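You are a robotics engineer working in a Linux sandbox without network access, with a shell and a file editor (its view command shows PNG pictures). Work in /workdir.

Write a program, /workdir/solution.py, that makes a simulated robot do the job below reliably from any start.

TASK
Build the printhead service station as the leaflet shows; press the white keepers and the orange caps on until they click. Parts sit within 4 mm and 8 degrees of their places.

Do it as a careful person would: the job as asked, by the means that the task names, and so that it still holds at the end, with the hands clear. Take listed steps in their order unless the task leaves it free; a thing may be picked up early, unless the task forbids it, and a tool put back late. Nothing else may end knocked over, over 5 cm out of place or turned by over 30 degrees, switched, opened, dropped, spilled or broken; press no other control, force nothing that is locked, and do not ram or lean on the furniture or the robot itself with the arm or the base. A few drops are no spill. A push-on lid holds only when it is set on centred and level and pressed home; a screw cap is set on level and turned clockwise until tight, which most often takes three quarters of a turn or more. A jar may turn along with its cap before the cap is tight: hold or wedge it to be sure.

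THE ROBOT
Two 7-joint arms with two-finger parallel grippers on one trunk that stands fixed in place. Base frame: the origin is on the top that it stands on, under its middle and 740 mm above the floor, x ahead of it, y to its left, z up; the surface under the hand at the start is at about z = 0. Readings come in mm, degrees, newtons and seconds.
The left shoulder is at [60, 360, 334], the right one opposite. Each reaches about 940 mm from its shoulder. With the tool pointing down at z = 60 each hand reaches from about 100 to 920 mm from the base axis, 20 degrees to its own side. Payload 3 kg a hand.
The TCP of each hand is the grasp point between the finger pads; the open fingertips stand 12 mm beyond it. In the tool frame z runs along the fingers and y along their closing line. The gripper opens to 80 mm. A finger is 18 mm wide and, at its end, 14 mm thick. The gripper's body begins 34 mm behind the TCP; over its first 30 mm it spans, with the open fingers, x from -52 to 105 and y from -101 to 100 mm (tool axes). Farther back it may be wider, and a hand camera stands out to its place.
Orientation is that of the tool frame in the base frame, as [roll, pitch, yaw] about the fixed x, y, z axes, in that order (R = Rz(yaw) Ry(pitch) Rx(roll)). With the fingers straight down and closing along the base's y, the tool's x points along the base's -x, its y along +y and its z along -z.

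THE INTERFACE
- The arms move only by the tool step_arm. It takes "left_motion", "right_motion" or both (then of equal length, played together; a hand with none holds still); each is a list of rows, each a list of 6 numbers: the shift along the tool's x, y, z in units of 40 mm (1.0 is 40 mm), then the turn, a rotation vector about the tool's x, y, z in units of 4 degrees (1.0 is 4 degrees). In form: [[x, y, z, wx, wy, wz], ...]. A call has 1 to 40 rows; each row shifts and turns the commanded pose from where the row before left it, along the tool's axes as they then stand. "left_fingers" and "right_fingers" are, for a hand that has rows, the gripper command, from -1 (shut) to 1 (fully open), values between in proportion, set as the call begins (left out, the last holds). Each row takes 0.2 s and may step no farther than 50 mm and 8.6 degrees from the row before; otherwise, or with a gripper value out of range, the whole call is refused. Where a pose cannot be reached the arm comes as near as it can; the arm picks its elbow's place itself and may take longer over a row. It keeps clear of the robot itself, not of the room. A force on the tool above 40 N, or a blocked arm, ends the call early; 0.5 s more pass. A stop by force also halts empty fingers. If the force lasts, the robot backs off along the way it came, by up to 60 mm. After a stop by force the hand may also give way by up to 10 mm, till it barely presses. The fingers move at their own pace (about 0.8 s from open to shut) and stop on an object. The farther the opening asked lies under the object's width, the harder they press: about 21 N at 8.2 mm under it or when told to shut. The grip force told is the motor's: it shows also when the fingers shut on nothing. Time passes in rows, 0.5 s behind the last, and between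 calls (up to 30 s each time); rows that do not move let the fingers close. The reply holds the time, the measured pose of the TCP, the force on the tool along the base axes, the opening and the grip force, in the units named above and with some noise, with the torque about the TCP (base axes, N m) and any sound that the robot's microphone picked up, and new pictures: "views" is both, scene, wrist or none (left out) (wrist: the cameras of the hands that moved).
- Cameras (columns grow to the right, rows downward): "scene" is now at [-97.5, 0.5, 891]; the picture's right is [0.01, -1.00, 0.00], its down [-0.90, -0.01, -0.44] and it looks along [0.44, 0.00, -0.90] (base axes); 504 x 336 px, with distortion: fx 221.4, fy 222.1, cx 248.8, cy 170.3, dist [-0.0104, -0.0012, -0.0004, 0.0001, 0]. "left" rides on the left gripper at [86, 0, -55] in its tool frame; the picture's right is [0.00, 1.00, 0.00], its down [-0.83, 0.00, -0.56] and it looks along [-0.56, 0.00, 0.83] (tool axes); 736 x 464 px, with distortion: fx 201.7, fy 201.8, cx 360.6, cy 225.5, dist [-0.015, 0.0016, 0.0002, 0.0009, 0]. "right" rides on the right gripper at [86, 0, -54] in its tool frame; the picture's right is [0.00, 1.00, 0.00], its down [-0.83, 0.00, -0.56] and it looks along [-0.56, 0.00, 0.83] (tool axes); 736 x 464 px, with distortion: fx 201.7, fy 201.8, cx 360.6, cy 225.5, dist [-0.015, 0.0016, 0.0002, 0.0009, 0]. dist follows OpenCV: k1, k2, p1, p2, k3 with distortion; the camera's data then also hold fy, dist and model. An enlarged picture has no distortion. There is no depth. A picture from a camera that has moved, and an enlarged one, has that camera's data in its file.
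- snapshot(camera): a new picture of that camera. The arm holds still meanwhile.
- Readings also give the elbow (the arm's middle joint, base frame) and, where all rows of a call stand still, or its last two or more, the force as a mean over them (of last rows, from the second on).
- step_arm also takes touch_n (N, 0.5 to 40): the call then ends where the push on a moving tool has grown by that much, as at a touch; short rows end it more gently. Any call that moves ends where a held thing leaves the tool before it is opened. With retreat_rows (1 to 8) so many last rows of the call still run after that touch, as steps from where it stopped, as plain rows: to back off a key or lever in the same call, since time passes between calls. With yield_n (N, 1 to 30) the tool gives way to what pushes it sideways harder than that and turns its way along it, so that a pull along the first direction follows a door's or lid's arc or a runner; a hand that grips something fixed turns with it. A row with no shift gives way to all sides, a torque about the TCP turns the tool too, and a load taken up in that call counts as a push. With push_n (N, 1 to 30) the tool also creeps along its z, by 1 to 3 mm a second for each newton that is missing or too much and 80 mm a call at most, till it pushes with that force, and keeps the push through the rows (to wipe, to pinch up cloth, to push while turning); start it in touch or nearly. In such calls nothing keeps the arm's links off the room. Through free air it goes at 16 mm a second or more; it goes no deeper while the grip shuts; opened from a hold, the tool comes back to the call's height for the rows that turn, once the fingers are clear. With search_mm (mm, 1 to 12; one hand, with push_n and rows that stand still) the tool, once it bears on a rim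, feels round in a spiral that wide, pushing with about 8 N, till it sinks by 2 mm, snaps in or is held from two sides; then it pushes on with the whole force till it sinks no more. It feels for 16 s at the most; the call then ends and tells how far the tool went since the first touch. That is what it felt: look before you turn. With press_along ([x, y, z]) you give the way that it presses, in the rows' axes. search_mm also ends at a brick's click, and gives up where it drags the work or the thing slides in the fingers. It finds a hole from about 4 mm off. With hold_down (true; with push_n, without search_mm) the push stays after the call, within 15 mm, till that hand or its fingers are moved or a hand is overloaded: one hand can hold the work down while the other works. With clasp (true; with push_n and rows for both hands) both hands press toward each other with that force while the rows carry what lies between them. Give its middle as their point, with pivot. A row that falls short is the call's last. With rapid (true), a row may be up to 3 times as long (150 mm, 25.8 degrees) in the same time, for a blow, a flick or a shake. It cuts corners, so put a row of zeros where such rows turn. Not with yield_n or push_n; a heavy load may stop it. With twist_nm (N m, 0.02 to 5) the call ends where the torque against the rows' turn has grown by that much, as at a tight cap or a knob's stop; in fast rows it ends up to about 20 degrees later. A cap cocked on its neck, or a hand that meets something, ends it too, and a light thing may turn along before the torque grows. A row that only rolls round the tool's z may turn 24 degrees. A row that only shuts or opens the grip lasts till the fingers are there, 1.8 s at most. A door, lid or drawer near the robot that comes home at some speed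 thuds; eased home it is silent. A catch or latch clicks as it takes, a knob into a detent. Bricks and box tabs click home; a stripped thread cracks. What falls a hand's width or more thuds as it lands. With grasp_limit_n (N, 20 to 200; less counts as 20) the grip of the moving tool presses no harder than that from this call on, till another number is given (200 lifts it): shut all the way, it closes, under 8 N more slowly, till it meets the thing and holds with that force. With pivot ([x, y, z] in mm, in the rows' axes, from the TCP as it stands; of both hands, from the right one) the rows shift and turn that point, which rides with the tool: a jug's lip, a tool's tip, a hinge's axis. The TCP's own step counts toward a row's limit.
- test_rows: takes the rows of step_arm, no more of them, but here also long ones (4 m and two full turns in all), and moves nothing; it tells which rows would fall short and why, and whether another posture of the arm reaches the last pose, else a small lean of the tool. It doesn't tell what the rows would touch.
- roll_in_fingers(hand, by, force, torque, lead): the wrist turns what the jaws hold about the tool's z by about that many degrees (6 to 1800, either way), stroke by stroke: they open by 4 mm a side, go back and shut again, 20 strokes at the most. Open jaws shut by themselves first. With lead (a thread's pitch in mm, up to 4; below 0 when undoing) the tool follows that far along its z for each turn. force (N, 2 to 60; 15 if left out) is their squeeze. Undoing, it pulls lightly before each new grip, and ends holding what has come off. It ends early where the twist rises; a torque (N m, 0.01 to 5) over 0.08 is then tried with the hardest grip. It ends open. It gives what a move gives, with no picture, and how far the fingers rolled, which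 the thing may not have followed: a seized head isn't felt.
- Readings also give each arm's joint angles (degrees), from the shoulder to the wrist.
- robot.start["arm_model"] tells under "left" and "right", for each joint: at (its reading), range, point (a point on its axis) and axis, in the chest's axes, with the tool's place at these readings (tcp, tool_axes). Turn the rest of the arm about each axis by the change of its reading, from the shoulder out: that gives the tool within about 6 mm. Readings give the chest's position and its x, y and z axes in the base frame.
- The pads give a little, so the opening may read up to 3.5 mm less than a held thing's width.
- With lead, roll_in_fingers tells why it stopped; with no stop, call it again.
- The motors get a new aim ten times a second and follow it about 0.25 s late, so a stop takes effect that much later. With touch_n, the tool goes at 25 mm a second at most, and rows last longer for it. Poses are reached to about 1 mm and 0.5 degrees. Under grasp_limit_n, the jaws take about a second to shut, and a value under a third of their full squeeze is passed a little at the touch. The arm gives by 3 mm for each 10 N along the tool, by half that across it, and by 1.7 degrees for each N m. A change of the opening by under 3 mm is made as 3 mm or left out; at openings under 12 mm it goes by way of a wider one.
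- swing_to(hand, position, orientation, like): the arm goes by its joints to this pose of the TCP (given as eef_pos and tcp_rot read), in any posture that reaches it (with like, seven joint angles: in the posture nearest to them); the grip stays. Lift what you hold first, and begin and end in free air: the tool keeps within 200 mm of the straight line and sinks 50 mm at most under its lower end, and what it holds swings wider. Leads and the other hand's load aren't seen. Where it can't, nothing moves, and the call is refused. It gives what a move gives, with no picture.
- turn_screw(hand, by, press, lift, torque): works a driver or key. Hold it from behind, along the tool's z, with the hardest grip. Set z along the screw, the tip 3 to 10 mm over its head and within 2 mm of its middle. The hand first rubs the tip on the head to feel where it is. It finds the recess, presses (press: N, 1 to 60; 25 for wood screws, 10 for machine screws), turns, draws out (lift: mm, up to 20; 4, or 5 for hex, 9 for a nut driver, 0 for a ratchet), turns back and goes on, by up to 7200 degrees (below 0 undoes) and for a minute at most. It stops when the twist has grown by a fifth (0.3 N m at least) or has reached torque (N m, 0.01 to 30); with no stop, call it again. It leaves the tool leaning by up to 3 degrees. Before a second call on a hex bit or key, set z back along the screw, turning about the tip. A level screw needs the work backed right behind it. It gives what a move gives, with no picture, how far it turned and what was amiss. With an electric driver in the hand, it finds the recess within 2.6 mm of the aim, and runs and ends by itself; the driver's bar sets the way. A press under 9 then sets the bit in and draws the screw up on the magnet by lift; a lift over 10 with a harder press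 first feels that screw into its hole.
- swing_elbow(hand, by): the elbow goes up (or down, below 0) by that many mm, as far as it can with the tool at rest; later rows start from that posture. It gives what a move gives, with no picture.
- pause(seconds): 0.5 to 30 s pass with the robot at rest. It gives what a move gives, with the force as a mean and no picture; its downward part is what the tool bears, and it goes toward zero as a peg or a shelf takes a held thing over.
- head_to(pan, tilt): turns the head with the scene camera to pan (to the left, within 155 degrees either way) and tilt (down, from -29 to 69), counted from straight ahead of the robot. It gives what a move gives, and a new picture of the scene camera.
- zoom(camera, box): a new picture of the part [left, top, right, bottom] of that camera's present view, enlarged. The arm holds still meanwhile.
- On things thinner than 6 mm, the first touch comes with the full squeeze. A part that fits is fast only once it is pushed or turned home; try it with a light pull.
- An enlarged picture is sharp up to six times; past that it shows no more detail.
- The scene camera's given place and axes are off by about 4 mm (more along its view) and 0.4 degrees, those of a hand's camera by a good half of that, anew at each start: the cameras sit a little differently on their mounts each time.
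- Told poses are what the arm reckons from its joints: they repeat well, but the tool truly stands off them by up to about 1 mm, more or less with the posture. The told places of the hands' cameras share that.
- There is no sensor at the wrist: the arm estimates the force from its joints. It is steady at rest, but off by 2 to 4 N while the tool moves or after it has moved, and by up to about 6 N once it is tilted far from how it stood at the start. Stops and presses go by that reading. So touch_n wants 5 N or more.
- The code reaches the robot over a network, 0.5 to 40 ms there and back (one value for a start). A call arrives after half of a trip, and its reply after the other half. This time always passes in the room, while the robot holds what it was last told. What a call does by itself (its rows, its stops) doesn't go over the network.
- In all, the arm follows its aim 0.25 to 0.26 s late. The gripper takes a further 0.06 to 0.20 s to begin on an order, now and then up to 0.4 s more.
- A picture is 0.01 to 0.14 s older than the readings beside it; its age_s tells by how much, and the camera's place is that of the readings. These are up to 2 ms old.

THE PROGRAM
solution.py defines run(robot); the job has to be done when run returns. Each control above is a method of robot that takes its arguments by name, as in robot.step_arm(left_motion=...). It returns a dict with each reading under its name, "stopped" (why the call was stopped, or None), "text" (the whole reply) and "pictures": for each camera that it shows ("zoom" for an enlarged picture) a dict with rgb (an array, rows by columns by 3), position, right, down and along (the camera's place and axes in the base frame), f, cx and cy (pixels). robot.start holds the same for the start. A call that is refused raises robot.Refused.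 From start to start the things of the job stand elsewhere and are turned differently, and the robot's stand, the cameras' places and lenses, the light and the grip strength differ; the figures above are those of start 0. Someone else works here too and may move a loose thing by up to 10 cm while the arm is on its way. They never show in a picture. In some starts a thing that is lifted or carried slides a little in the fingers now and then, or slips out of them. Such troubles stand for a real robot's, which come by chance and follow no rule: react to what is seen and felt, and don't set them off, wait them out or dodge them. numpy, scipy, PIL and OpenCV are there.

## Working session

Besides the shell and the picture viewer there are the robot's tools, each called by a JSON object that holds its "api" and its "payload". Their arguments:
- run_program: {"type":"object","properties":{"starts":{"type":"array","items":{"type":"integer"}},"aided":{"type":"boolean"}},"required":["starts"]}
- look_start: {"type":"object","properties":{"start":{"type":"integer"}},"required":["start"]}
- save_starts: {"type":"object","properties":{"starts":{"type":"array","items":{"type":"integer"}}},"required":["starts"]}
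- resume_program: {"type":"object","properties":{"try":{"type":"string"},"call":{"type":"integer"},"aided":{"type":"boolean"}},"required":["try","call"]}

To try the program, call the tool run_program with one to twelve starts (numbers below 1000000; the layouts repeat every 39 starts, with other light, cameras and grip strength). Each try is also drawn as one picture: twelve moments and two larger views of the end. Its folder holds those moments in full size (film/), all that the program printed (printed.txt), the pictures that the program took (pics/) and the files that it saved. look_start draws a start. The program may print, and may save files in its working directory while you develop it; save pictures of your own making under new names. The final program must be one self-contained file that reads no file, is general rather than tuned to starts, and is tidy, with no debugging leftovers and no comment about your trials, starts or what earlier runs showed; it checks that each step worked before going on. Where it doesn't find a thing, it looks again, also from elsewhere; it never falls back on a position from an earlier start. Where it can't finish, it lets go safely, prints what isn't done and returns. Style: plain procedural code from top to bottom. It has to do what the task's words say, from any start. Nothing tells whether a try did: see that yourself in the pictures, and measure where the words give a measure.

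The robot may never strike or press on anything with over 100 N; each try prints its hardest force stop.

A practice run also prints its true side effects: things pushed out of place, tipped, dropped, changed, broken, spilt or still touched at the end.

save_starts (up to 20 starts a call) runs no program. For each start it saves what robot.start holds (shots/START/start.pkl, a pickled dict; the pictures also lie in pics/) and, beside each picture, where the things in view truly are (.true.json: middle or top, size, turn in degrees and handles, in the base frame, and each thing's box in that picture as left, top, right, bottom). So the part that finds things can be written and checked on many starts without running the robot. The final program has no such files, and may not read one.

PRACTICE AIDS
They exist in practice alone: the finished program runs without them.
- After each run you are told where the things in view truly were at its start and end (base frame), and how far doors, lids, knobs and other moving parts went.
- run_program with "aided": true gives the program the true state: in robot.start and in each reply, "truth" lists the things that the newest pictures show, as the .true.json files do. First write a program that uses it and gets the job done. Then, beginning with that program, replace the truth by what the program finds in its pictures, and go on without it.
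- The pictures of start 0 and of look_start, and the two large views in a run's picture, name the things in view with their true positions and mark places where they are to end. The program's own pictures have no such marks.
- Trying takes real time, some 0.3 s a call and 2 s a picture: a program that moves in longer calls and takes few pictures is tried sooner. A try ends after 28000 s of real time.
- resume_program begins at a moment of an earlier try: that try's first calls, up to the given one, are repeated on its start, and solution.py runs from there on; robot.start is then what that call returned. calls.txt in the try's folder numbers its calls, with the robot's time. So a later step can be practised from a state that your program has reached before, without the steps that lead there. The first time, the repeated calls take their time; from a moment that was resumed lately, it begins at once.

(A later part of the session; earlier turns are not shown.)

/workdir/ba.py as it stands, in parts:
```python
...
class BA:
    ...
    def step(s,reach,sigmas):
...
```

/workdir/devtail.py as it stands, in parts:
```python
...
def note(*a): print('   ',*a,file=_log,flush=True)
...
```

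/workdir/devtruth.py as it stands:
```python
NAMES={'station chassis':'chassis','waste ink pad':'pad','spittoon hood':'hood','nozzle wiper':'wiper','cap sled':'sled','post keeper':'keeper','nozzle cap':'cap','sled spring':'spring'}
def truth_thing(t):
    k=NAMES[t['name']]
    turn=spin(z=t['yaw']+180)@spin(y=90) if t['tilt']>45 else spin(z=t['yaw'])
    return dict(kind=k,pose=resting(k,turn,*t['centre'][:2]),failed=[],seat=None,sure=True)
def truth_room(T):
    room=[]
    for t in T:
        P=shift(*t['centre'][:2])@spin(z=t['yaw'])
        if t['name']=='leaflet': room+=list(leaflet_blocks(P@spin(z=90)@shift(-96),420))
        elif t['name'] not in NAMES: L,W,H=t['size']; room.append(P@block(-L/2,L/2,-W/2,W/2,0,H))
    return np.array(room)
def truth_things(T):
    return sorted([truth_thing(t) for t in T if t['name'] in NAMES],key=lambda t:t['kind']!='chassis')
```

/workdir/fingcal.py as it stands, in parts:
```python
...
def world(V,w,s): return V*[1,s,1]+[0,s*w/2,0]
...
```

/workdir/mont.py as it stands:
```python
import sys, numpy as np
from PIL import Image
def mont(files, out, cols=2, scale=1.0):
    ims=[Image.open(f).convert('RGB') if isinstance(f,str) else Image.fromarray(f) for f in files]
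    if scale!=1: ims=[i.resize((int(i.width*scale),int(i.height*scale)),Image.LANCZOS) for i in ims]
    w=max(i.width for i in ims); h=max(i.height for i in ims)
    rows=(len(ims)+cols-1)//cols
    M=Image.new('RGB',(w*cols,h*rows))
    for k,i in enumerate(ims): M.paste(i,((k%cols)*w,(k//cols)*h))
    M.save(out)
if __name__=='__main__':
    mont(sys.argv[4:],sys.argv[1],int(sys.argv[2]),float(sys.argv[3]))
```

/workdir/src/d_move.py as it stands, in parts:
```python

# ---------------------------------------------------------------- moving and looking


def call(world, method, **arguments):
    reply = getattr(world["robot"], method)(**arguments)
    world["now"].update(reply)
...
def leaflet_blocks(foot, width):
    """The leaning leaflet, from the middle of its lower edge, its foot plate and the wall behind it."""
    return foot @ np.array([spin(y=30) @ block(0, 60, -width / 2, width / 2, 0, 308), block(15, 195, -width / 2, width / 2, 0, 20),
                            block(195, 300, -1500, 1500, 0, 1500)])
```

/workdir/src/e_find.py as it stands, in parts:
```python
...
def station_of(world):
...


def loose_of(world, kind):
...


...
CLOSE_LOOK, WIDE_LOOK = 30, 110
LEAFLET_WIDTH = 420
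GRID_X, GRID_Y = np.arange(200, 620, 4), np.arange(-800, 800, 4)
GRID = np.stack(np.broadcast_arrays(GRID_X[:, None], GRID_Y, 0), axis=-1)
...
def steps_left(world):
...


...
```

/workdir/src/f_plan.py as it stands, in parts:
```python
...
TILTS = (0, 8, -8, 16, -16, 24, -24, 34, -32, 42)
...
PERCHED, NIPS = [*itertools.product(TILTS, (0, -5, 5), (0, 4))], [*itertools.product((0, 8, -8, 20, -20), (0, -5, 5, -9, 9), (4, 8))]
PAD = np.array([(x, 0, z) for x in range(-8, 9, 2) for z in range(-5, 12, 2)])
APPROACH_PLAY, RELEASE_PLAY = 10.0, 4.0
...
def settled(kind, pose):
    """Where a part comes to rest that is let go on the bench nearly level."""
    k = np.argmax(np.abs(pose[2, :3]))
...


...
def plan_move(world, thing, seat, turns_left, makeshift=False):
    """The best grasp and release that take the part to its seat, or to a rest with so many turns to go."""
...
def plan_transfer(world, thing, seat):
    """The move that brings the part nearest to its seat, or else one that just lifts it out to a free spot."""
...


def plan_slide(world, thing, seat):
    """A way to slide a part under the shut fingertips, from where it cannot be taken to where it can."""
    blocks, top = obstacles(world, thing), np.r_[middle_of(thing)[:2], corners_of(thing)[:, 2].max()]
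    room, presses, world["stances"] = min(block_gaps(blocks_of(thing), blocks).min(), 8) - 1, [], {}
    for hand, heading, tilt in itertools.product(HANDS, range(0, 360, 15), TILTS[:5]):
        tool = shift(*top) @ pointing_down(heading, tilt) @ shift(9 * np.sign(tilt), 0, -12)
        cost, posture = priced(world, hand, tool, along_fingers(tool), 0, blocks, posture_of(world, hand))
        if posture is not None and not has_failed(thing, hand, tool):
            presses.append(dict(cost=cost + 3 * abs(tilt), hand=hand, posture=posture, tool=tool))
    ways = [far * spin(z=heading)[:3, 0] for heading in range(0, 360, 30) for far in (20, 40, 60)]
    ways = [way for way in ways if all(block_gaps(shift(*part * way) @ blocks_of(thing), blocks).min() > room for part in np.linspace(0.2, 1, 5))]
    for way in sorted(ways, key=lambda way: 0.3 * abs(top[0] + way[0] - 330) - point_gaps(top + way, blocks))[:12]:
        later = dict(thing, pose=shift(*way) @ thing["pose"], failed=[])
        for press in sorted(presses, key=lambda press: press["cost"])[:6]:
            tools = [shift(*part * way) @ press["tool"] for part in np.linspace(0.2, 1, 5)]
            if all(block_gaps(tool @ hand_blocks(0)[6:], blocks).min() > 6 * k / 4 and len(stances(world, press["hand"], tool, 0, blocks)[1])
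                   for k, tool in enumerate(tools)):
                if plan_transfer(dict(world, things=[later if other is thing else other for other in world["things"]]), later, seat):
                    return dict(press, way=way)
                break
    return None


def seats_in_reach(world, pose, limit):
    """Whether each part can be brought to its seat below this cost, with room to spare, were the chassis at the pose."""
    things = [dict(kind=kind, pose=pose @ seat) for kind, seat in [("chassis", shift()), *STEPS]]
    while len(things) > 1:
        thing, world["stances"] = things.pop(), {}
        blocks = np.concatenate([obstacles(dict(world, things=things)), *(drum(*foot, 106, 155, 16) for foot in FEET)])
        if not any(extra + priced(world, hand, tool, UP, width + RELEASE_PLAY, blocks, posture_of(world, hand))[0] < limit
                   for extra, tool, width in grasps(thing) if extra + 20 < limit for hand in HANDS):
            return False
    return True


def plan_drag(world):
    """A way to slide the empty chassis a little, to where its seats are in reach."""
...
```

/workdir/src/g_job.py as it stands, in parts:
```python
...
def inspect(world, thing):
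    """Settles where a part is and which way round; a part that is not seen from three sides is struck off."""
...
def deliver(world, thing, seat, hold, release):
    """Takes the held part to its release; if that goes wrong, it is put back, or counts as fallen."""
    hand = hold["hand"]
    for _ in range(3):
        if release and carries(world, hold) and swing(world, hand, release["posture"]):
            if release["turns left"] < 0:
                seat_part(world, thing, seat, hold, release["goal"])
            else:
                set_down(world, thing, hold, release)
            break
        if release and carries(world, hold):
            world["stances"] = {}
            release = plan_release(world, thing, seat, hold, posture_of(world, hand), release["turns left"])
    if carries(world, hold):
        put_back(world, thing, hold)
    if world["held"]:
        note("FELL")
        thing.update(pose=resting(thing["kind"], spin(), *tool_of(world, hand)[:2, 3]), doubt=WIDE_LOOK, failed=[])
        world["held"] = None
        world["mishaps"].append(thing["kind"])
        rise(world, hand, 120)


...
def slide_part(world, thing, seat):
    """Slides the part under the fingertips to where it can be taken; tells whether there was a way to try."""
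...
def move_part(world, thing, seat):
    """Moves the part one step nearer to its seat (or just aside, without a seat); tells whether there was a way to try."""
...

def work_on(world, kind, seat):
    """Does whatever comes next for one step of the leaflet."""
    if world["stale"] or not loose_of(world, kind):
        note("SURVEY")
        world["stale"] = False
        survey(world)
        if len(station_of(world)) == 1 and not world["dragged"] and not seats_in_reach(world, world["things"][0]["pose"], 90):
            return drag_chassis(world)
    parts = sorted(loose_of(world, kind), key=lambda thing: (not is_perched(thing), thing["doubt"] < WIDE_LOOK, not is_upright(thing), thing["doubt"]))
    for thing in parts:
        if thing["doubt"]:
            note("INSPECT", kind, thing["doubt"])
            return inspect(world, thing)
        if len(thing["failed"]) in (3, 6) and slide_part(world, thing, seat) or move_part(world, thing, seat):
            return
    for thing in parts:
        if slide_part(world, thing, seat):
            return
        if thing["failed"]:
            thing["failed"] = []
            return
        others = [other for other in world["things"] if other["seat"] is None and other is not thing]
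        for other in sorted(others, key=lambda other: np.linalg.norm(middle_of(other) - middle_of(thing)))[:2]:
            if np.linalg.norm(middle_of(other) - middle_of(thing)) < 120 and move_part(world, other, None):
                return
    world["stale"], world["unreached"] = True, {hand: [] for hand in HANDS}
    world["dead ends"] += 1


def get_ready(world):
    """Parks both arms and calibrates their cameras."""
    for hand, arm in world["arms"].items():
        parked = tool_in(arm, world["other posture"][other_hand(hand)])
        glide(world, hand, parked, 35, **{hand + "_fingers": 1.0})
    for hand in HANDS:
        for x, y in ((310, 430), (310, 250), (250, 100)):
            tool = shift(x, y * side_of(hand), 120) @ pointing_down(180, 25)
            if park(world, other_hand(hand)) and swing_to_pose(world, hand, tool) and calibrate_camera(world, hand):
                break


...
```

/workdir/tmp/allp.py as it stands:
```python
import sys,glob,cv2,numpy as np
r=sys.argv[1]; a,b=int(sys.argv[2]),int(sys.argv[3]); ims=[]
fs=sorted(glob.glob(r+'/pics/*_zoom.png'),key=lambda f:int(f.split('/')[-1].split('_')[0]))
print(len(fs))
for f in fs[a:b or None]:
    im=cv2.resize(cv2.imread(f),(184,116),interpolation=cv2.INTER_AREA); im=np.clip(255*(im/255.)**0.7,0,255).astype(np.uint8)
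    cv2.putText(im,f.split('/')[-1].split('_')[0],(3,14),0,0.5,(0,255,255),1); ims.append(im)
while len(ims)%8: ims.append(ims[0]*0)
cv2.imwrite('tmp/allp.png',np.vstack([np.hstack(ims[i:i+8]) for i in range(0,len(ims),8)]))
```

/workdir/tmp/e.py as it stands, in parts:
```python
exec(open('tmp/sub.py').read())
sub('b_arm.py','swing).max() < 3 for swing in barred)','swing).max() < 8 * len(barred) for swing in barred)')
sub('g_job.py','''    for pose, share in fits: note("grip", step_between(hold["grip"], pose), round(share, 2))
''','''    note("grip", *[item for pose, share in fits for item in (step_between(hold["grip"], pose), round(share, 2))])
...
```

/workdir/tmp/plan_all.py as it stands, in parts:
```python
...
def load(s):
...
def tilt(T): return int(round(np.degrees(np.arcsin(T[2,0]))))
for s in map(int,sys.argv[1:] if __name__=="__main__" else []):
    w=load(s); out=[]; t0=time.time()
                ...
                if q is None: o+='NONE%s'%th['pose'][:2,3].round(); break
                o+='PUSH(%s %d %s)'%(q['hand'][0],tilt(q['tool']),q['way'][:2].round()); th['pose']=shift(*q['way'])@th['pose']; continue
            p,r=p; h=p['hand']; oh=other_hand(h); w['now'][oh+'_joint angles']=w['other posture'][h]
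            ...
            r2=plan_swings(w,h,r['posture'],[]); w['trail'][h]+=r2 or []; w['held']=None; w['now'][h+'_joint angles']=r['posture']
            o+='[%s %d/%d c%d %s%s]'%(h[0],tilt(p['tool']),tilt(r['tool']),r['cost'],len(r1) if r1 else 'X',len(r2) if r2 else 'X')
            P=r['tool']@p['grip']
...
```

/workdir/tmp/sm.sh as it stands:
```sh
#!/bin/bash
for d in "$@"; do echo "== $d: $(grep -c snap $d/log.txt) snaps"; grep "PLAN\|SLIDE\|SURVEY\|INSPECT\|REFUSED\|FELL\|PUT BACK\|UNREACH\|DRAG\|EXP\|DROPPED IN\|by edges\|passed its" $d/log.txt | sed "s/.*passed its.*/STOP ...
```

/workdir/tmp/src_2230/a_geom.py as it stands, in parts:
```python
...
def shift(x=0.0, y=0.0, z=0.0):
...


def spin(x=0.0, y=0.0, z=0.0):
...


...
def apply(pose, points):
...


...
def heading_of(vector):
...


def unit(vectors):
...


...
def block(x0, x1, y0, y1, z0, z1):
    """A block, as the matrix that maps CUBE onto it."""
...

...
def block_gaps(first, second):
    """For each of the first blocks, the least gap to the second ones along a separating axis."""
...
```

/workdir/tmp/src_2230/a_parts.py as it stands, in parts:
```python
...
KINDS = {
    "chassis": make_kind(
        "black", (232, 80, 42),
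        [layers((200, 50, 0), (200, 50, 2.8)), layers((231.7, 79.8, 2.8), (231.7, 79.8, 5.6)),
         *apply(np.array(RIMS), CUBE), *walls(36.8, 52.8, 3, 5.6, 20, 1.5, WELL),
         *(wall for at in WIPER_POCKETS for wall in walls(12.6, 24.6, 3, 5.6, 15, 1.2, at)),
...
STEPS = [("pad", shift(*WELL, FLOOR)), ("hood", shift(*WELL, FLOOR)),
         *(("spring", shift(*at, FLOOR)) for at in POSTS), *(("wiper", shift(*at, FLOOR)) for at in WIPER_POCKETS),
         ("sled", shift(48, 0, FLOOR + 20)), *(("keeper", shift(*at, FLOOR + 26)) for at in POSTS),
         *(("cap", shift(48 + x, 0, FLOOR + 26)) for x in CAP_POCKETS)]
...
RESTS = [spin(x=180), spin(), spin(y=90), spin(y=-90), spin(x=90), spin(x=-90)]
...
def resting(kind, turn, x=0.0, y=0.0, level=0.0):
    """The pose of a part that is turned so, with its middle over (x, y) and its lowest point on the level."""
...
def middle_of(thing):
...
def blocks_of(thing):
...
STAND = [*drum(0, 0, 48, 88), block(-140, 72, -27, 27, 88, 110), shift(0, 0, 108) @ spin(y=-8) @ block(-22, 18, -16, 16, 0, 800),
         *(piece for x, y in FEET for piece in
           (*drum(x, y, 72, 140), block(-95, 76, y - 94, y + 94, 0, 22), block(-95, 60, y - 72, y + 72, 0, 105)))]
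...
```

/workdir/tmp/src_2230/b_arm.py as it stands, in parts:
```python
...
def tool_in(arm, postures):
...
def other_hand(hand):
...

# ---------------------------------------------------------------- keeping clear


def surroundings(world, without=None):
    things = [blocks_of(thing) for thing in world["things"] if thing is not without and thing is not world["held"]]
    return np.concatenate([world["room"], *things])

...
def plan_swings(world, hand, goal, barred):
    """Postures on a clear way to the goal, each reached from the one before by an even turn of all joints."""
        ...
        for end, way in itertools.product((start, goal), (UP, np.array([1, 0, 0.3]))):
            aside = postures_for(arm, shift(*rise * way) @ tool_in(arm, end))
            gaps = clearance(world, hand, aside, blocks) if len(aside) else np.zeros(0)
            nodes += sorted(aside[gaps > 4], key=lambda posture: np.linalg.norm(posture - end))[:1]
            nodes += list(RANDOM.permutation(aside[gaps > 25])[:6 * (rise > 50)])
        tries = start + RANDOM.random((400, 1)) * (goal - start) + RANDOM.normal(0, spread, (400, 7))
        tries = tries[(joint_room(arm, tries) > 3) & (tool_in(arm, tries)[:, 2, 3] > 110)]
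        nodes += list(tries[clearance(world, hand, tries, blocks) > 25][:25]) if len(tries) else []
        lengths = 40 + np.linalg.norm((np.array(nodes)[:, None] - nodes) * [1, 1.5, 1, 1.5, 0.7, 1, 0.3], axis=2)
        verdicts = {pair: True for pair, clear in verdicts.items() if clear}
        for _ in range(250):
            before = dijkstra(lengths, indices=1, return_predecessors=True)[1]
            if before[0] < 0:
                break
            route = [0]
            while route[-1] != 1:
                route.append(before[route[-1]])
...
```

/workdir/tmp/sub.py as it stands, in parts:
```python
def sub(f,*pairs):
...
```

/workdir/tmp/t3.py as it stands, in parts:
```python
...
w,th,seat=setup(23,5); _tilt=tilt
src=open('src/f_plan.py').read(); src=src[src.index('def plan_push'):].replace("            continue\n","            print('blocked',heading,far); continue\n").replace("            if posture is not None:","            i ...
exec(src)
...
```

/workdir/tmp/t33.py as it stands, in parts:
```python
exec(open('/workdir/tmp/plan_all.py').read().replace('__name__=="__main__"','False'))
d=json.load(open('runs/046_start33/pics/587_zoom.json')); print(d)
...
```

```bash
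cd /workdir; cat > tmp/t32.py <<'E'
exec(open('/workdir/tmp/plan_all.py').read().replace('__name__=="__main__"','False'))
w=load(32); ch=w['things'][0]; ch['seat']=shift()
wp=[t for t in w['things'] if t['kind']=='wiper' and t['pose'][1,3]>200][0]
def show(tag):
    t0=time.time(); p=plan_transfer(w,wp,None); print(tag,p and (p[0]['hand'],tilt(p[0]['tool']),round(heading_of(p[0]['tool'][:3,0])),p[1]['turns left']),round(time.time()-t0,1))
    if not p:
        t0=time.time(); q=plan_slide(w,wp,STEPS[5][1]); print('  slide',q and (q['hand'],q['way']),round(time.time()-t0,1))
show('before drag')
old=ch['pose']; ch['pose']=resting('chassis',spin(z=-102),157,116); show('after drag')
for k,seat in STEPS[:2]:
    t=[t for t in w['things'] if t['kind']==k][0]; t['pose']=ch['pose']@seat; t['seat']=seat; show(k)
E
python3 tmp/t32.py
```

```text
before drag ('right', -32, -69, 0) 1.4
after drag ('right', -32, -69, 0) 1.2
pad ('right', 55, -174, 0) 5.3
hood None 4.9
  slide None 1.4
```

```bash
cd /workdir; cat > tmp/carry.py <<'E'
import glob,re,numpy as np,sys
P=[];F=[]
for run in sys.argv[1:]:
    try: L=open(run+'/log.txt').read().split('\n')
    except: continue
    held=False; lost=None
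    for i,l in enumerate(L):
        if 'took' in l: held=True
        if 'FELL' in l or 'seated' in l or 'PLAN' in l: held=False
        m=re.match(r'\s*\d+\s+([\d.]+) (swing|step_) \w .*?\[(-?[\d.]+), (-?[\d.]+), (-?[\d.]+)\] F',l)
        if m and held:
            p=np.array(m.groups()[2:],float)
            if m[2]=='swing': P.append(p)
            if 'held thing left' in l: lost=(m[2],p)
        m=re.match(r'\s*seen \w+ \[(.*?)\]',l)
        if m and lost:
            q=np.array(m[1].split(),float); F.append((run[5:],lost[0],lost[1].round().tolist(),round(np.linalg.norm((q-lost[1])[:2])))); lost=None
P=np.array(P); print(len(P)); print(np.percentile(P,[1,5,25,50,75,90,95,99,100],axis=0).round())
for f in F: print(*f)
E
python3 tmp/carry.py runs/03[3-9]_start* runs/04[0-5]_start* | cut -c1-100 | head -70
```

```text
2377
[[ 132. -363.   78.]
 [ 160. -239.   82.]
 [ 242.  -75.   97.]
 [ 312.    7.  116.]
 [ 369.  110.  138.]
 [ 420.  181.  182.]
 [ 448.  237.  226.]
 [ 514.  369.  331.]
 [ 552.  739.  477.]]
034_start1 swing [397.0, 199.0, 88.0] 55
035_start16 swing [300.0, 474.0, 111.0] 34
035_start16 swing [360.0, -212.0, 163.0] 107
035_start18 swing [435.0, 113.0, 173.0] 109
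035_start20 step_ [200.0, -68.0, 60.0] 150
035_start20 step_ [328.0, 32.0, 89.0] 12
035_start23 step_ [309.0, -95.0, 85.0] 32
035_start23 step_ [331.0, -120.0, 32.0] 99
035_start59 swing [322.0, -106.0, 112.0] 238
035_start63 step_ [151.0, -157.0, 86.0] 1
035_start63 step_ [418.0, -415.0, 81.0] 77
036_start16 step_ [165.0, -148.0, 79.0] 2
036_start16 step_ [203.0, -182.0, 67.0] 16
036_start20 swing [405.0, -252.0, 138.0] 109
036_start20 swing [357.0, -8.0, 93.0] 16
036_start46 step_ [380.0, -20.0, 93.0] 1
036_start46 step_ [339.0, -99.0, 69.0] 117
036_start46 swing [454.0, -112.0, 219.0] 202
039_start120 step_ [234.0, 50.0, 66.0] 6
039_start120 step_ [383.0, 112.0, 70.0] 26
039_start26 step_ [352.0, -300.0, 82.0] 34
043_start57 swing [219.0, 86.0, 179.0] 2
045_start128 swing [440.0, -83.0, 97.0] 161
045_start128 swing [440.0, -265.0, 110.0] 25
045_start128 swing [402.0, -113.0, 128.0] 100
045_start135 swing [235.0, -49.0, 104.0] 45
045_start135 step_ [300.0, 154.0, 53.0] 29
045_start135 swing [434.0, 80.0, 134.0] 124
```

```bash
cd /workdir; cp -r src tmp/src_v2; cat devtail.py; cat tmp/inject.py tmp/plan.py; cat tmp/sub.py
```

```text
# ===== development harness =====
import pickle,time
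np.set_printoptions(suppress=True,linewidth=200,precision=2)
_log=open('log.txt','w'); _n=[0]; _t0=time.time(); _W={}
def note(*a): print('   ',*a,file=_log,flush=True)
_call=call
def call(world,method,**k):
    _W['w']=world
    try: r=_call(world,method,**k)
    except world['robot'].Refused as e: print('REFUSED',method,str(e)[:60],k.get('hand'),np.round(k.get('position',[0])),np.round(k.get('like',[0])).astype(int),'from',np.round(world['now'].get(k.get('hand','left')+'_joint angles')).astype(int),file=_log,flush=True); raise
    h=k.get('hand') or k.get('camera') or ('left' if 'left_motion' in k else 'right'); n=world['now']
    extra=[l[:150] for l in r['text'].split('\n') if not l.startswith(('left_','right_','chest','head ','time_s','left joints','right joints','hardest press'))]
    opts={a:b for a,b in k.items() if not a.endswith('motion') and a not in ('hand','position','orientation','like','box','camera')}
    if method!='zoom': print('%5.0f %6.1f'%(time.time()-_t0,n['time_s']),method[:5],h[0],opts or '',n[h+'_eef_pos'],'F',n[h+'_force'],'w',n[h+'_width'],np.round(n[h+'_joint angles']).astype(int) if method=='swing_to' else '',*extra,file=_log,flush=True)
    if 'truth' in r: _W['truth']=r['truth']
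    return r
_enlarge=enlarge
def enlarge(world,hand,box):
    v=_enlarge(world,hand,box); _n[0]+=1
    d={k:x for k,x in v.items() if k not in ('tone','rgb')}; d['png']=cv2.imencode('.png',v['rgb'])[1]; d['truth']=_W.get('truth'); d['time']=world['now']['time_s']
    d['mount']=world['mount']; d['things']=[{k:x for k,x in t.items() if k not in('failed','hold')} for t in world['things']]; d['held']=next((i for i,t in enumerate(world['things']) if t is world['held']),None); d['room']=world['room']
    d['posture']={h:posture_of(world,h) for h in HANDS}
    pickle.dump(d,open('v%03d.pkl'%_n[0],'wb')); note('view',_n[0]); v['truth']=d['truth']
    return v
_run=run
def run(robot):
    _run(robot); note('END')
_survey=survey; _ns=[0]
def survey(world):
    _ns[0]+=1
    if _ns[0]>7: note('TOO MANY SURVEYS'); return False
    return _survey(world)
def in_reach(world, hand, goal):
    t=world["robot"].test_rows(**{hand + "_motion": rows_between(world["aim"][hand], goal, 25)[:40]})["text"]
    if "fall short" in t: note('UNREACHABLE',t[:200])
    return "fall short" not in t

# ===== injected troubles (development only): PLAN maps start number -> set of troubles
import os
_S=int(os.getcwd().split('start')[-1]) if 'start' in os.getcwd() else -1
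_rng=np.random.default_rng(_S+7); _T=PLAN.get(_S,{}); _cnt={}
def _once(tag,kind,n=1):
    _cnt[tag,kind]=_cnt.get((tag,kind),0)+1
    return _cnt[tag,kind] in _T.get('at',(1,))
if 'wiggle' in _T:
    _insert=insert
    def insert(world,thing,hold,goal):
        a=_rng.uniform(0,6.28); r=_rng.uniform(1.5,2.6); OFFSETS[0]=(r*np.cos(a),r*np.sin(a)); note('EXP offset',thing['kind'],np.round(OFFSETS[0],1))
        return _insert(world,thing,hold,goal)
def _drop(world,hand,way):
    note('EXP drop',world['held']['kind'],way)
    w=world['now'][hand+'_width']; aim=world['aim'][hand]
    set_fingers(world,hand,w-1.5) if False else None
    glide(world,hand,shift(*way)@aim,max(np.linalg.norm(way)/4,1),**{hand+'_fingers':float(np.clip((w+5)/40-1,-1,1))})
    set_fingers(world,hand,w+5); call(world,'pause',seconds=0.5); set_fingers(world,hand,0); set_fingers(world,hand,0)
_deliver=deliver
def deliver(world,thing,seat,hold,release):
    k=thing['kind']; hand=hold['hand']
    if k in _T.get('bench',()) and _once('bench',k):
        d=(release['tool'][:3,3]-hold['tool'][:3,3])*[1,1,0]; d=unit(d)*min(np.linalg.norm(d)*0.5,_rng.uniform(60,140))
        rise(world,hand,_rng.uniform(90,150)); _drop(world,hand,d)
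    elif k in _T.get('station',()) and release['turns left']<0 and _once('station',k):
        if swing(world,hand,release['posture']): _drop(world,hand,np.r_[_rng.normal(0,18,2),0])
    return _deliver(world,thing,seat,hold,release)
_take=take
def take(world,thing,hold):
    return _take(world,thing,hold)
_move=move_part
def move_part(world,thing,seat):
    k=thing['kind']; a=_rng.uniform(0,6.28); d=_rng.uniform(30,100)*np.array([np.cos(a),np.sin(a),0])
    if k in _T.get('moved',()) and _once('moved',k):
        m=middle_of(thing); thing['pose']=shift(*(m+d))@spin(z=_rng.uniform(-40,40))@shift(*-m)@thing['pose']; note('EXP moved',k,d)
    if k in _T.get('chassis',()) and _once('chassis',k):
        place_station(world,shift(*d)@world['things'][0]['pose']@spin(z=_rng.uniform(-20,20))); note('EXP moved chassis',d)
    return _move(world,thing,seat)
_insert2=insert
def insert(world,thing,hold,goal):
    k=thing['kind']; hand=hold['hand']
    if k in _T.get('seat',()) and _once('seat',k):
        tool=aim_at_seat(world,thing,hold,goal)
        if tool is not None:
            off=_rng.normal(0,_T.get('scatter',0.01),2); up=_T.get('height',3)
            glide(world,hand,shift(*off,min(LEADS[k]+up,64))@tool,15); note('EXP seatdrop',k,off)
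            w=world['now'][hand+'_width']; set_fingers(world,hand,w+5); rise(world,hand,tool[2,3]+75); set_fingers(world,hand,0); set_fingers(world,hand,0)
            return False
    return _insert2(world,thing,hold,goal)

ALL=('pad','hood','spring','wiper','sled','keeper','cap'); KC=('keeper','cap')
PLAN={47:{'seat':ALL,'height':10,'scatter':1.0},84:{'seat':ALL,'height':8,'scatter':3.0},
 50:{'station':KC,'at':(1,3,5)},52:{'station':KC,'at':(1,3,5)},57:{'seat':KC,'height':10,'scatter':10.0,'at':(1,3,5)},60:{'seat':KC,'height':10,'scatter':14.0,'at':(1,3,5)},
 66:{'station':('spring','wiper'),'at':(1,3)},67:{'seat':KC,'height':20,'scatter':14.0,'at':(1,3,5)}}
def sub(f,*pairs):
    s=open('/workdir/src/'+f).read()
    for a,b in zip(pairs[::2],pairs[1::2]):
        assert s.count(a)==1,(f,a,s.count(a)); s=s.replace(a,b)
    open('/workdir/src/'+f,'w').write(s)
```

```bash
cd /workdir; cat > tmp/wallstat.py <<'E'
exec(open('/workdir/devlib.py').read())
out=[]
for run in sorted(glob.glob('runs/03[4-9]_start*')+glob.glob('runs/04[0-5]_start*')):
    fs=sorted(glob.glob(run+'/v*.pkl'))
    if len(fs)<30: continue
    s=int(run.split('start')[1])%39; true=675 if s in (0,2,15,16,19,21,36,37) else 725
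    for f in (fs[25],fs[-1]):
        R=pickle.load(open(f,'rb'))['room']; B=R[0]; foot=apply(B,[-1,0,-1]); sl=unit(B[:3,1])[0]
        out.append((round(foot[0]+210*abs(sl)-true,1),s,run[5:8]))
out=sorted(set(out)); print(len(out),out[:6],out[-12:]); print(np.percentile([o[0] for o in out],[5,25,50,75,95]))
E
python3 tmp/wallstat.py
```

```text
56 [(np.float64(-230.1), 23, '035'), (np.float64(-223.1), 29, '039'), (np.float64(-220.0), 21, '043'), (np.float64(-219.0), 20, '035'), (np.float64(-219.0), 20, '036'), (np.float64(-218.5), 21, '043')] [(np.float64(-207.0), 5, '036'), (np.float64(-207.0), 11, '043'), (np.float64(-207.0), 12, '034'), (np.float64(-207.0), 13, '043'), (np.float64(-207.0), 18, '035'), (np.float64(-207.0), 31, '039'), (np.float64(-206.6), 9, '034'), (np.float64(-206.5), 9, '045'), (np.float64(-205.7), 4, '037'), (np.float64(-205.2), 6, '043'), (np.float64(-204.7), 6, '037'), (np.float64(-202.8), 6, '037')]
[-219.25 -211.68 -211.   -208.93 -205.57]
```

```bash
cd /workdir; python3 - <<'E'
exec(open('tmp/sub.py').read())
sub('d_move.py','''    return foot @ np.array([spin(y=30) @ block(0, 60, -width / 2, width / 2, 0, 308), block(15, 195, -width / 2, width / 2, 0, 20),
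                            block(195, 300, -1500, 1500, 0, 1500)])
''','''    wall = foot[0, 3] + abs(foot[0, 1]) * LEAFLET_WIDTH / 2 + 203
    return np.array([foot @ spin(y=30) @ block(0, 60, -width / 2, width / 2, 0, 308), foot @ block(15, 195, -width / 2, width / 2, 0, 20),
                     block(wall, wall + 100, -1500, 1500, 0, 1500)])
''')
sub('e_find.py','LEAFLET_WIDTH = 420\n','')
sub('d_move.py','''# ---------------------------------------------------------------- moving and looking

''','''# ---------------------------------------------------------------- moving and looking

LEAFLET_WIDTH = 420

''')
sub('f_plan.py','range(0, 360, 15), TILTS[:5]):','range(0, 360, 15), SLIDING_TILTS):',
'PAD = np.array','SLIDING_TILTS = (0, 8, -8, 16, -16, 32, -32, 45, 55)\nPAD = np.array')
sub('f_plan.py','''def seats_in_reach(''','''def will_be_hemmed_in(world, thing):
    """Whether a loose part could no longer be taken once the parts that go in before it are in place."""
    chassis, earlier = world["things"][0], dict(itertools.takewhile(lambda step: step[0] != thing["kind"], steps_left(world)))
    if not earlier or block_gaps(blocks_of(thing), blocks_of(chassis)).min() > 110:
        return False
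    built = [dict(kind=kind, pose=chassis["pose"] @ seat) for kind, seat in steps_left(world) if kind in earlier]
    others = [other for other in world["things"] if other["seat"] is not None or other["kind"] not in earlier]
    future = dict(world, things=others + built, stances={})
    return not any(plan_move(future, thing, None, turns_left) for turns_left in range(3))


def seats_in_reach(''')
sub('b_arm.py','''        lengths = 40 + np.linalg.norm(''','''        far_out = np.maximum(tool_in(arm, np.array(nodes))[:, :3, 3] - OPEN_BENCH, 0) @ [1.5, 0, 0.7] * bool(world["held"])
        lengths = 40 + far_out + np.linalg.norm(''',
'''# ---------------------------------------------------------------- keeping clear

''','''# ---------------------------------------------------------------- keeping clear

# A part is carried no farther ahead and no higher than this where that can be helped.
OPEN_BENCH = np.array([430, 0, 130])

''')
E
cat > tmp/t33.py <<'E'
exec(open('/workdir/tmp/plan_all.py').read().replace('__name__=="__main__"','False'))
w=load(33); ch=w['things'][0]; ch['seat']=shift(); print('wall',w['room'][2][0,3]-50)
w['things']=[ch]+[dict(kind=k,pose=ch['pose']@seat,seat=seat) for k,seat in STEPS[:-1]]
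rng=np.random.default_rng(int(sys.argv[1]))
cases=[('cap',spin(z=54)@spin(x=90),702,-441)]*(sys.argv[1]=='0')
for i in range(12):
    k=rng.choice(['cap','cap','keeper','spring','wiper']); R=spin(z=rng.uniform(0,360))@RESTS[rng.integers(0,4 if KINDS[k]['round'] else 6)]
    P=resting(k,R,0,0); ext=apply(P,KINDS[k]['shape']['points'])[:,0].max()
    cases.append((k,R,725-ext-rng.choice([1,5,12,20,35]),rng.uniform(-520,-330)))
for k,R,x,y in cases:
    th=dict(kind=k,pose=resting(k,R,x,y),seat=None,failed=[],doubt=0); w2=dict(w,things=w['things']+[th]); t0=time.time()
    p=plan_transfer(w2,th,None); o=p and ('take',p[0]['hand'],tilt(p[0]['tool']))
    if not p: q=plan_slide(w2,th,None); o=q and ('slide',q['hand'],tilt(q['tool']),q['way'].round())
    print(k,round(x),round(y),'gap',round(725-apply(th['pose'],KINDS[k]['shape']['points'])[:,0].max()),R[2,:3].round(),o,round(time.time()-t0),flush=True)
E
python3 tmp/t33.py 0 > tmp/o0.txt & python3 tmp/t33.py 1 > tmp/o1.txt; wait; cat tmp/o0.txt tmp/o1.txt
```

```text
wall 718.0
cap 702 -441 gap 12 [0. 1. 0.] ('take', 'right', 55) 7
wiper 707 -517 gap 5 [1. 0. 0.] ('take', 'right', 55) 5
cap 674 -405 gap 35 [1. 0. 0.] ('take', 'right', -32) 2
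wiper 703 -365 gap 12 [0. 1. 0.] ('take', 'right', 55) 4
wiper 674 -514 gap 35 [-1.  0.  0.] ('take', 'right', -24) 1
spring 714 -417 gap 1 [-1.  0.  0.] None 4
wiper 697 -515 gap 12 [-1.  0.  0.] ('take', 'right', -32) 4
cap 698 -403 gap 12 [ 0.  0. -1.] ('take', 'right', -32) 5
spring 684 -334 gap 35 [0. 0. 1.] None 6
cap 679 -446 gap 35 [0. 1. 0.] ('take', 'right', -32) 3
spring 694 -420 gap 20 [-1.  0.  0.] ('take', 'right', -32) 4
cap 697 -343 gap 20 [0. 0. 1.] None 6
wiper 700 -459 gap 12 [0. 1. 0.] ('take', 'right', 55) 4
wall 718.0
keeper 715 -340 gap 1 [-1.  0.  0.] None 5
cap 703 -363 gap 12 [ 0. -1.  0.] ('take', 'right', 55) 5
cap 711 -377 gap 1 [-1.  0.  0.] None 6
cap 712 -370 gap 5 [0. 1. 0.] None 6
cap 680 -443 gap 35 [0. 0. 1.] ('take', 'right', -32) 1
cap 704 -377 gap 5 [1. 0. 0.] ('take', 'right', 52) 7
cap 716 -337 gap 1 [0. 0. 1.] None 8
wiper 700 -467 gap 12 [0. 0. 1.] ('take', 'right', 52) 2
spring 707 -498 gap 12 [ 0.  0. -1.] ('take', 'right', 55) 5
keeper 698 -404 gap 20 [0. 0. 1.] ('take', 'right', -32) 3
spring 694 -433 gap 20 [1. 0. 0.] ('take', 'right', -32) 1
keeper 698 -358 gap 20 [0. 0. 1.] ('take', 'right', 55) 4
```

```bash
cd /workdir; cat >> tmp/t32.py <<'E'
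w=load(32); ch=w['things'][0]; ch['seat']=shift(); ch['pose']=resting('chassis',spin(z=-102),157,116)
t0=time.time(); print([(t['kind'],will_be_hemmed_in(w,t)) for t in w['things'][1:]],time.time()-t0)
E
python3 tmp/t32.py
```

```text
before drag ('right', -32, -69, 0) 1.4
after drag ('right', -32, -69, 0) 1.5
pad ('right', 55, -174, 0) 4.6
hood None 3.4
  slide None 1.7
[('pad', False), ('hood', False), ('wiper', False), ('wiper', True), ('spring', False), ('spring', False), ('sled', False), ('keeper', False), ('keeper', False), ('cap', False), ('cap', False), ('cap', False), ('cap', False)] 1.8600695133209229
```

```bash
cd /workdir; python3 - <<'E'
exec(open('tmp/sub.py').read())
sub('f_plan.py','range(0, 360, 15), SLIDING_TILTS):','range(0, 360, 15), TILTS[:5]):','SLIDING_TILTS = (0, 8, -8, 16, -16, 32, -32, 45, 55)\n','')
s=open('src/f_plan.py').read(); a=s.index('def will_be_hemmed_in'); b=s.index('def seats_in_reach')
s=s[:a]+'''def will_be_hemmed_in(world, thing):
    """Whether a loose part lies beside the station, where the parts that go in before it would leave no room to take it."""
    chassis, steps = world["things"][0], steps_left(world)
    if block_gaps(blocks_of(thing), blocks_of(chassis)).min() > 110:
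        return False
    last = max((k for k, (kind, _) in enumerate(steps) if kind == thing["kind"]), default=0)
    built = [dict(kind=kind, pose=chassis["pose"] @ seat) for kind, seat in steps[:last]]
    future = dict(world, things=[*station_of(world), *built, thing], stances={})
    return not any(plan_move(future, thing, None, turns_left) for turns_left in range(3))


'''+s[b:]
open('src/f_plan.py','w').write(s)
sub('g_job.py','''def work_on(''','''def make_room(world, kind):
    """Sees to a part for a later step that would be hemmed in by then; tells whether there was something to do."""
    for thing in world["things"]:
        if thing["seat"] is None and thing["kind"] != kind and len(thing["failed"]) < 5 and will_be_hemmed_in(world, thing):
            note("HEMMED", thing["kind"], middle_of(thing))
            if thing["doubt"]:
                inspect(world, thing)
                return True
            if move_part(world, thing, None) or slide_part(world, thing, None):
                return True
    return False


def work_on(''','''    parts = sorted(loose_of(world, kind), key''','''    if make_room(world, kind):
        return
    parts = sorted(loose_of(world, kind), key''')
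E
sed -i 's/"PLAN\\|/"HEMMED\\|PLAN\\|/' tmp/sm.sh
cat > tmp/plan2.py <<'E'
# offline: drag + make_room + all steps, with carry-route statistics; argument S or S:seed (perturbed layout)
exec(open('/workdir/tmp/plan_all.py').read().replace('__name__=="__main__"','False'))
def perturb(w,seed):
    rng=np.random.default_rng(seed); T=w['things']
    if seed%2:
        mid=w['room'][0][1,3]
        for t in T:
            m=middle_of(t); t['pose']=shift(m[0],-m[1],m[2])@spin(z=-2*heading_of(t['pose'][:3,1]))@shift(*-m)@t['pose']
        R=w['room'].copy(); R[:,1,3]*=-1; w['room']=R
    for t in T:
        for _ in range(200):
            m=middle_of(t); P=shift(*(m+np.r_[rng.normal(0,20,2),0]))@spin(z=rng.normal(0,12) if t['kind']=='chassis' else rng.uniform(0,360))@shift(*-m)@t['pose']
            B=P@KINDS[t['kind']]['blocks']; o=[blocks_of(u) for u in T if u is not t]
            if block_gaps(B,np.concatenate(o)).min()>18 and block_gaps(B,np.r_[w['room'],STAND]).min()>25: t['pose']=P; break
def go(w,th,seat,S):
    o=''
    for _ in range(5):
        p=plan_transfer(w,th,seat)
        if p is None:
            q=plan_slide(w,th,seat)
            if q is None: return o+'NONE%s'%th['pose'][:2,3].round()
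            o+='PUSH(%s %d %s)'%(q['hand'][0],tilt(q['tool']),q['way'][:2].round()); th['pose']=shift(*q['way'])@th['pose']; continue
        p,r=p; h=p['hand']; oh=other_hand(h); w['now'][oh+'_joint angles']=w['other posture'][h]
        r1=plan_swings(w,h,p['posture'],[]); w['now'][h+'_joint angles']=p['posture']; w['trail'][h]+=r1 or []; w['held']=th; th['hold']=p
        r2=plan_swings(w,h,r['posture'],[]); w['trail'][h]+=r2 or []; w['held']=None; w['now'][h+'_joint angles']=r['posture']
        if r2:
            N=[p['posture'],*r2]; X=tool_in(w['arms'][h],np.concatenate([np.linspace(a,b,8) for a,b in zip(N,N[1:])]))[:,:3,3]; S.append((X[:,0].max(),X[:,2].max(),len(r2)))
        o+='[%s %d/%d c%d %s%s]'%(h[0],tilt(p['tool']),tilt(r['tool']),r['cost'],len(r1) if r1 else 'X',len(r2) if r2 else 'X')
        P=r['tool']@p['grip']
        if 'goal' in r: th['pose']=P; th['seat']=seat; return o
        th['pose']=settled(th['kind'],P)
        if seat is None: return o
    return o+'LOOP'
for a in sys.argv[1:]:
    s,*seed=map(int,a.split(':')); w=load(s); ch=w['things'][0]; out=[]; t0=time.time(); S=[]
    if ch['kind']!='chassis': print(a,'no chassis'); continue
    ch['seat']=shift()
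    if seed: perturb(w,seed[0])
    if not seats_in_reach(w,ch['pose'],90):
        d=plan_drag(w); out.append('DRAG' if d else 'DRAG NONE%s %d'%(ch['pose'][:2,3].round(),heading_of(ch['pose'][:3,0])))
        if d: ch['pose']=settled('chassis',d['end']@d['grip'])
    for kind,seat in STEPS:
        for t in w['things']:
            if t['seat'] is None and t['kind']!=kind and kind in('pad','hood','keeper') and will_be_hemmed_in(w,t): out.append('HEM %s%s:'%(t['kind'],middle_of(t)[:2].round())+go(w,t,None,S))
        c=loose_of(w,kind)
        if not c: w['things'].append(dict(kind=kind,pose=ch['pose']@seat,seat=seat)); continue
        o=go(w,c[0],seat,S)
        if c[0]['seat'] is None and len(c)>1: o='('+o.lower()+')'+go(w,c[-1],seat,S)
        out.append(kind+':'+o)
    S=np.array(S)
    print(a,len(out),round(time.time()-t0),'x',S[:,0].max().round(),'z',S[:,1].mean().round(),S[:,1].max().round(),'n',S[:,2].mean().round(1),' '.join(o for o in out if ALL or any(k in o for k in('X','NONE','none','LOOP','PUSH','52/','55/','HEM','DRAG'))),flush=True)
E
(timeout 560 python3 tmp/plan2.py 32 33 36 37 18 > tmp/o0.txt 2>&1 &) ; timeout 560 python3 tmp/plan2.py 34 35 38 10 2 > tmp/o1.txt 2>&1; sleep 20; cat tmp/o0.txt tmp/o1.txt
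```

```text
32 15 156 x 451.0 z 133.0 169.0 n 2.3 DRAG HEM wiper[146. 262.]:[r -32/-32 c22 24]
33 13 129 x 478.0 z 137.0 201.0 n 2.0 
36 4 62 x 520.0 z 159.0 330.0 n 2.4 DRAG
37 12 138 x 415.0 z 145.0 275.0 n 2.1 
34 11 94 x 510.0 z 131.0 154.0 n 1.9 
35 12 83 x 474.0 z 124.0 164.0 n 1.8 
38 10 73 x 478.0 z 126.0 177.0 n 1.8 
10 13 116 x 450.0 z 135.0 190.0 n 2.1 
2 13 133 x 500.0 z 131.0 207.0 n 2.0 
```

```bash
cd /workdir; python3 tmp/allp.py runs/046_start36 12 0
```

```text
96
```

View /workdir/tmp/allp.png

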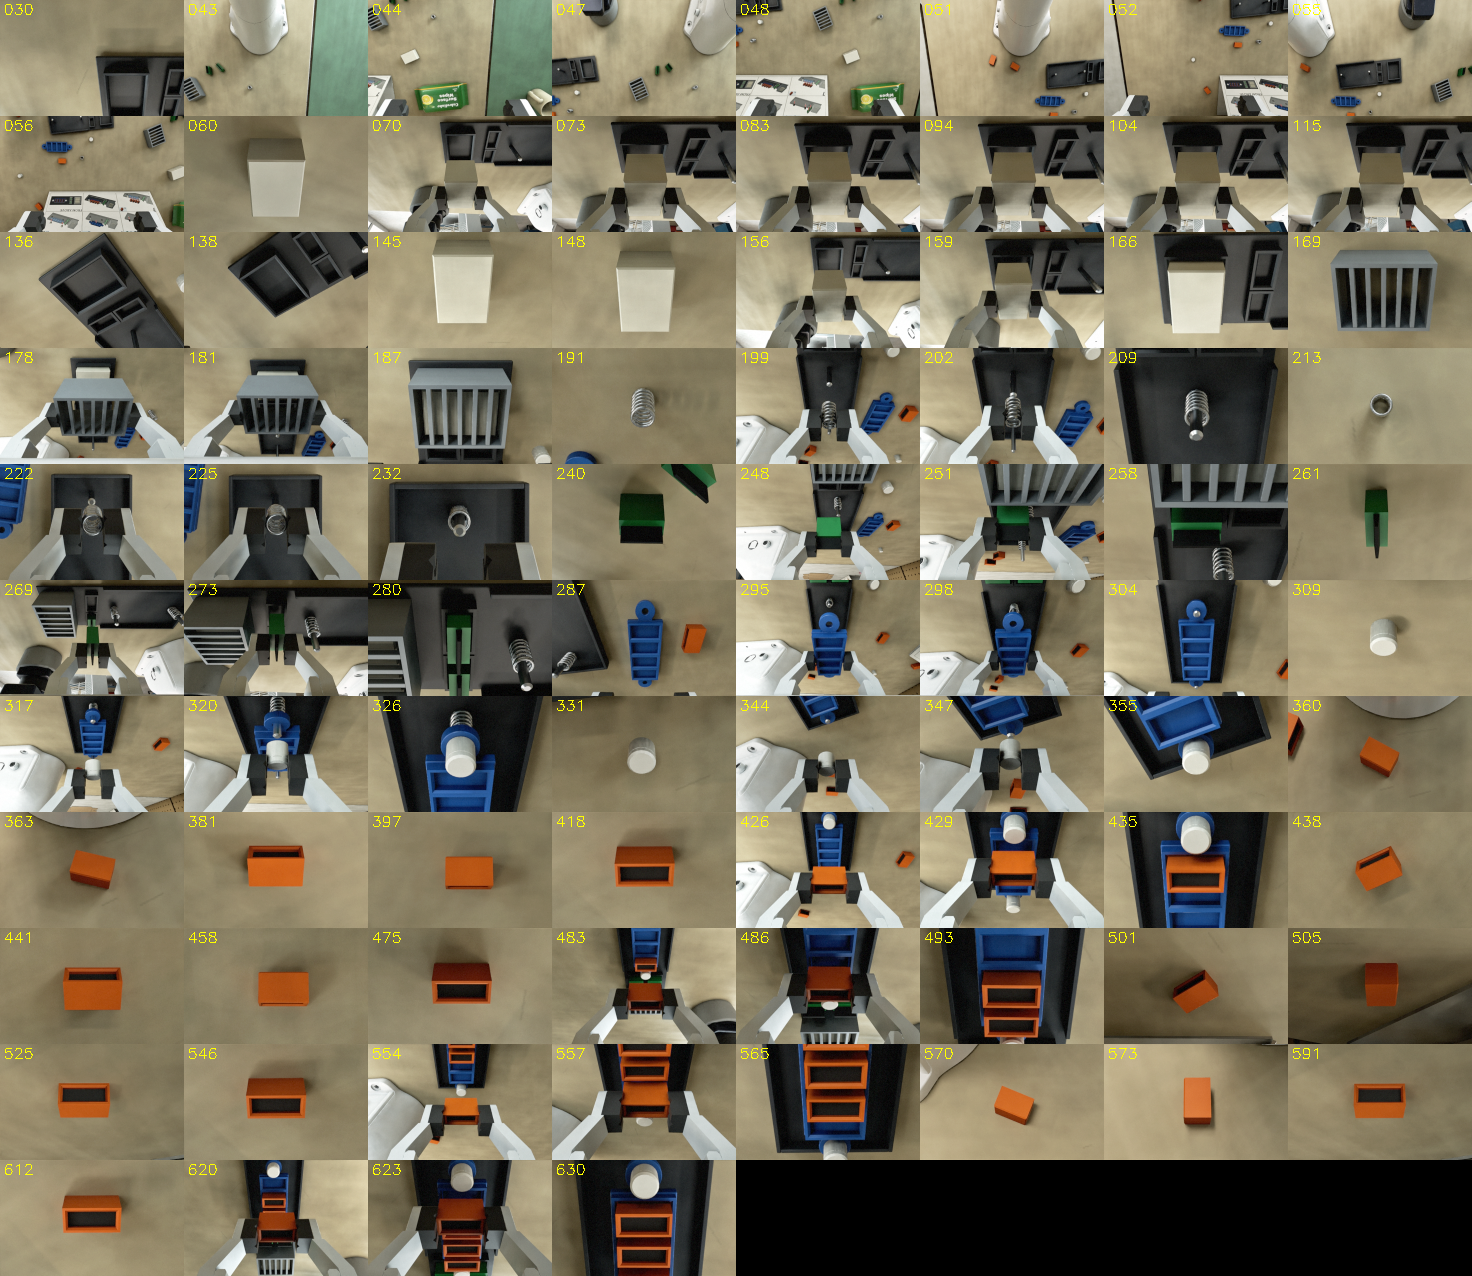

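```bash
cd /workdir; python3 tmp/allp.py runs/046_start37 12 0
```

```text
101
```

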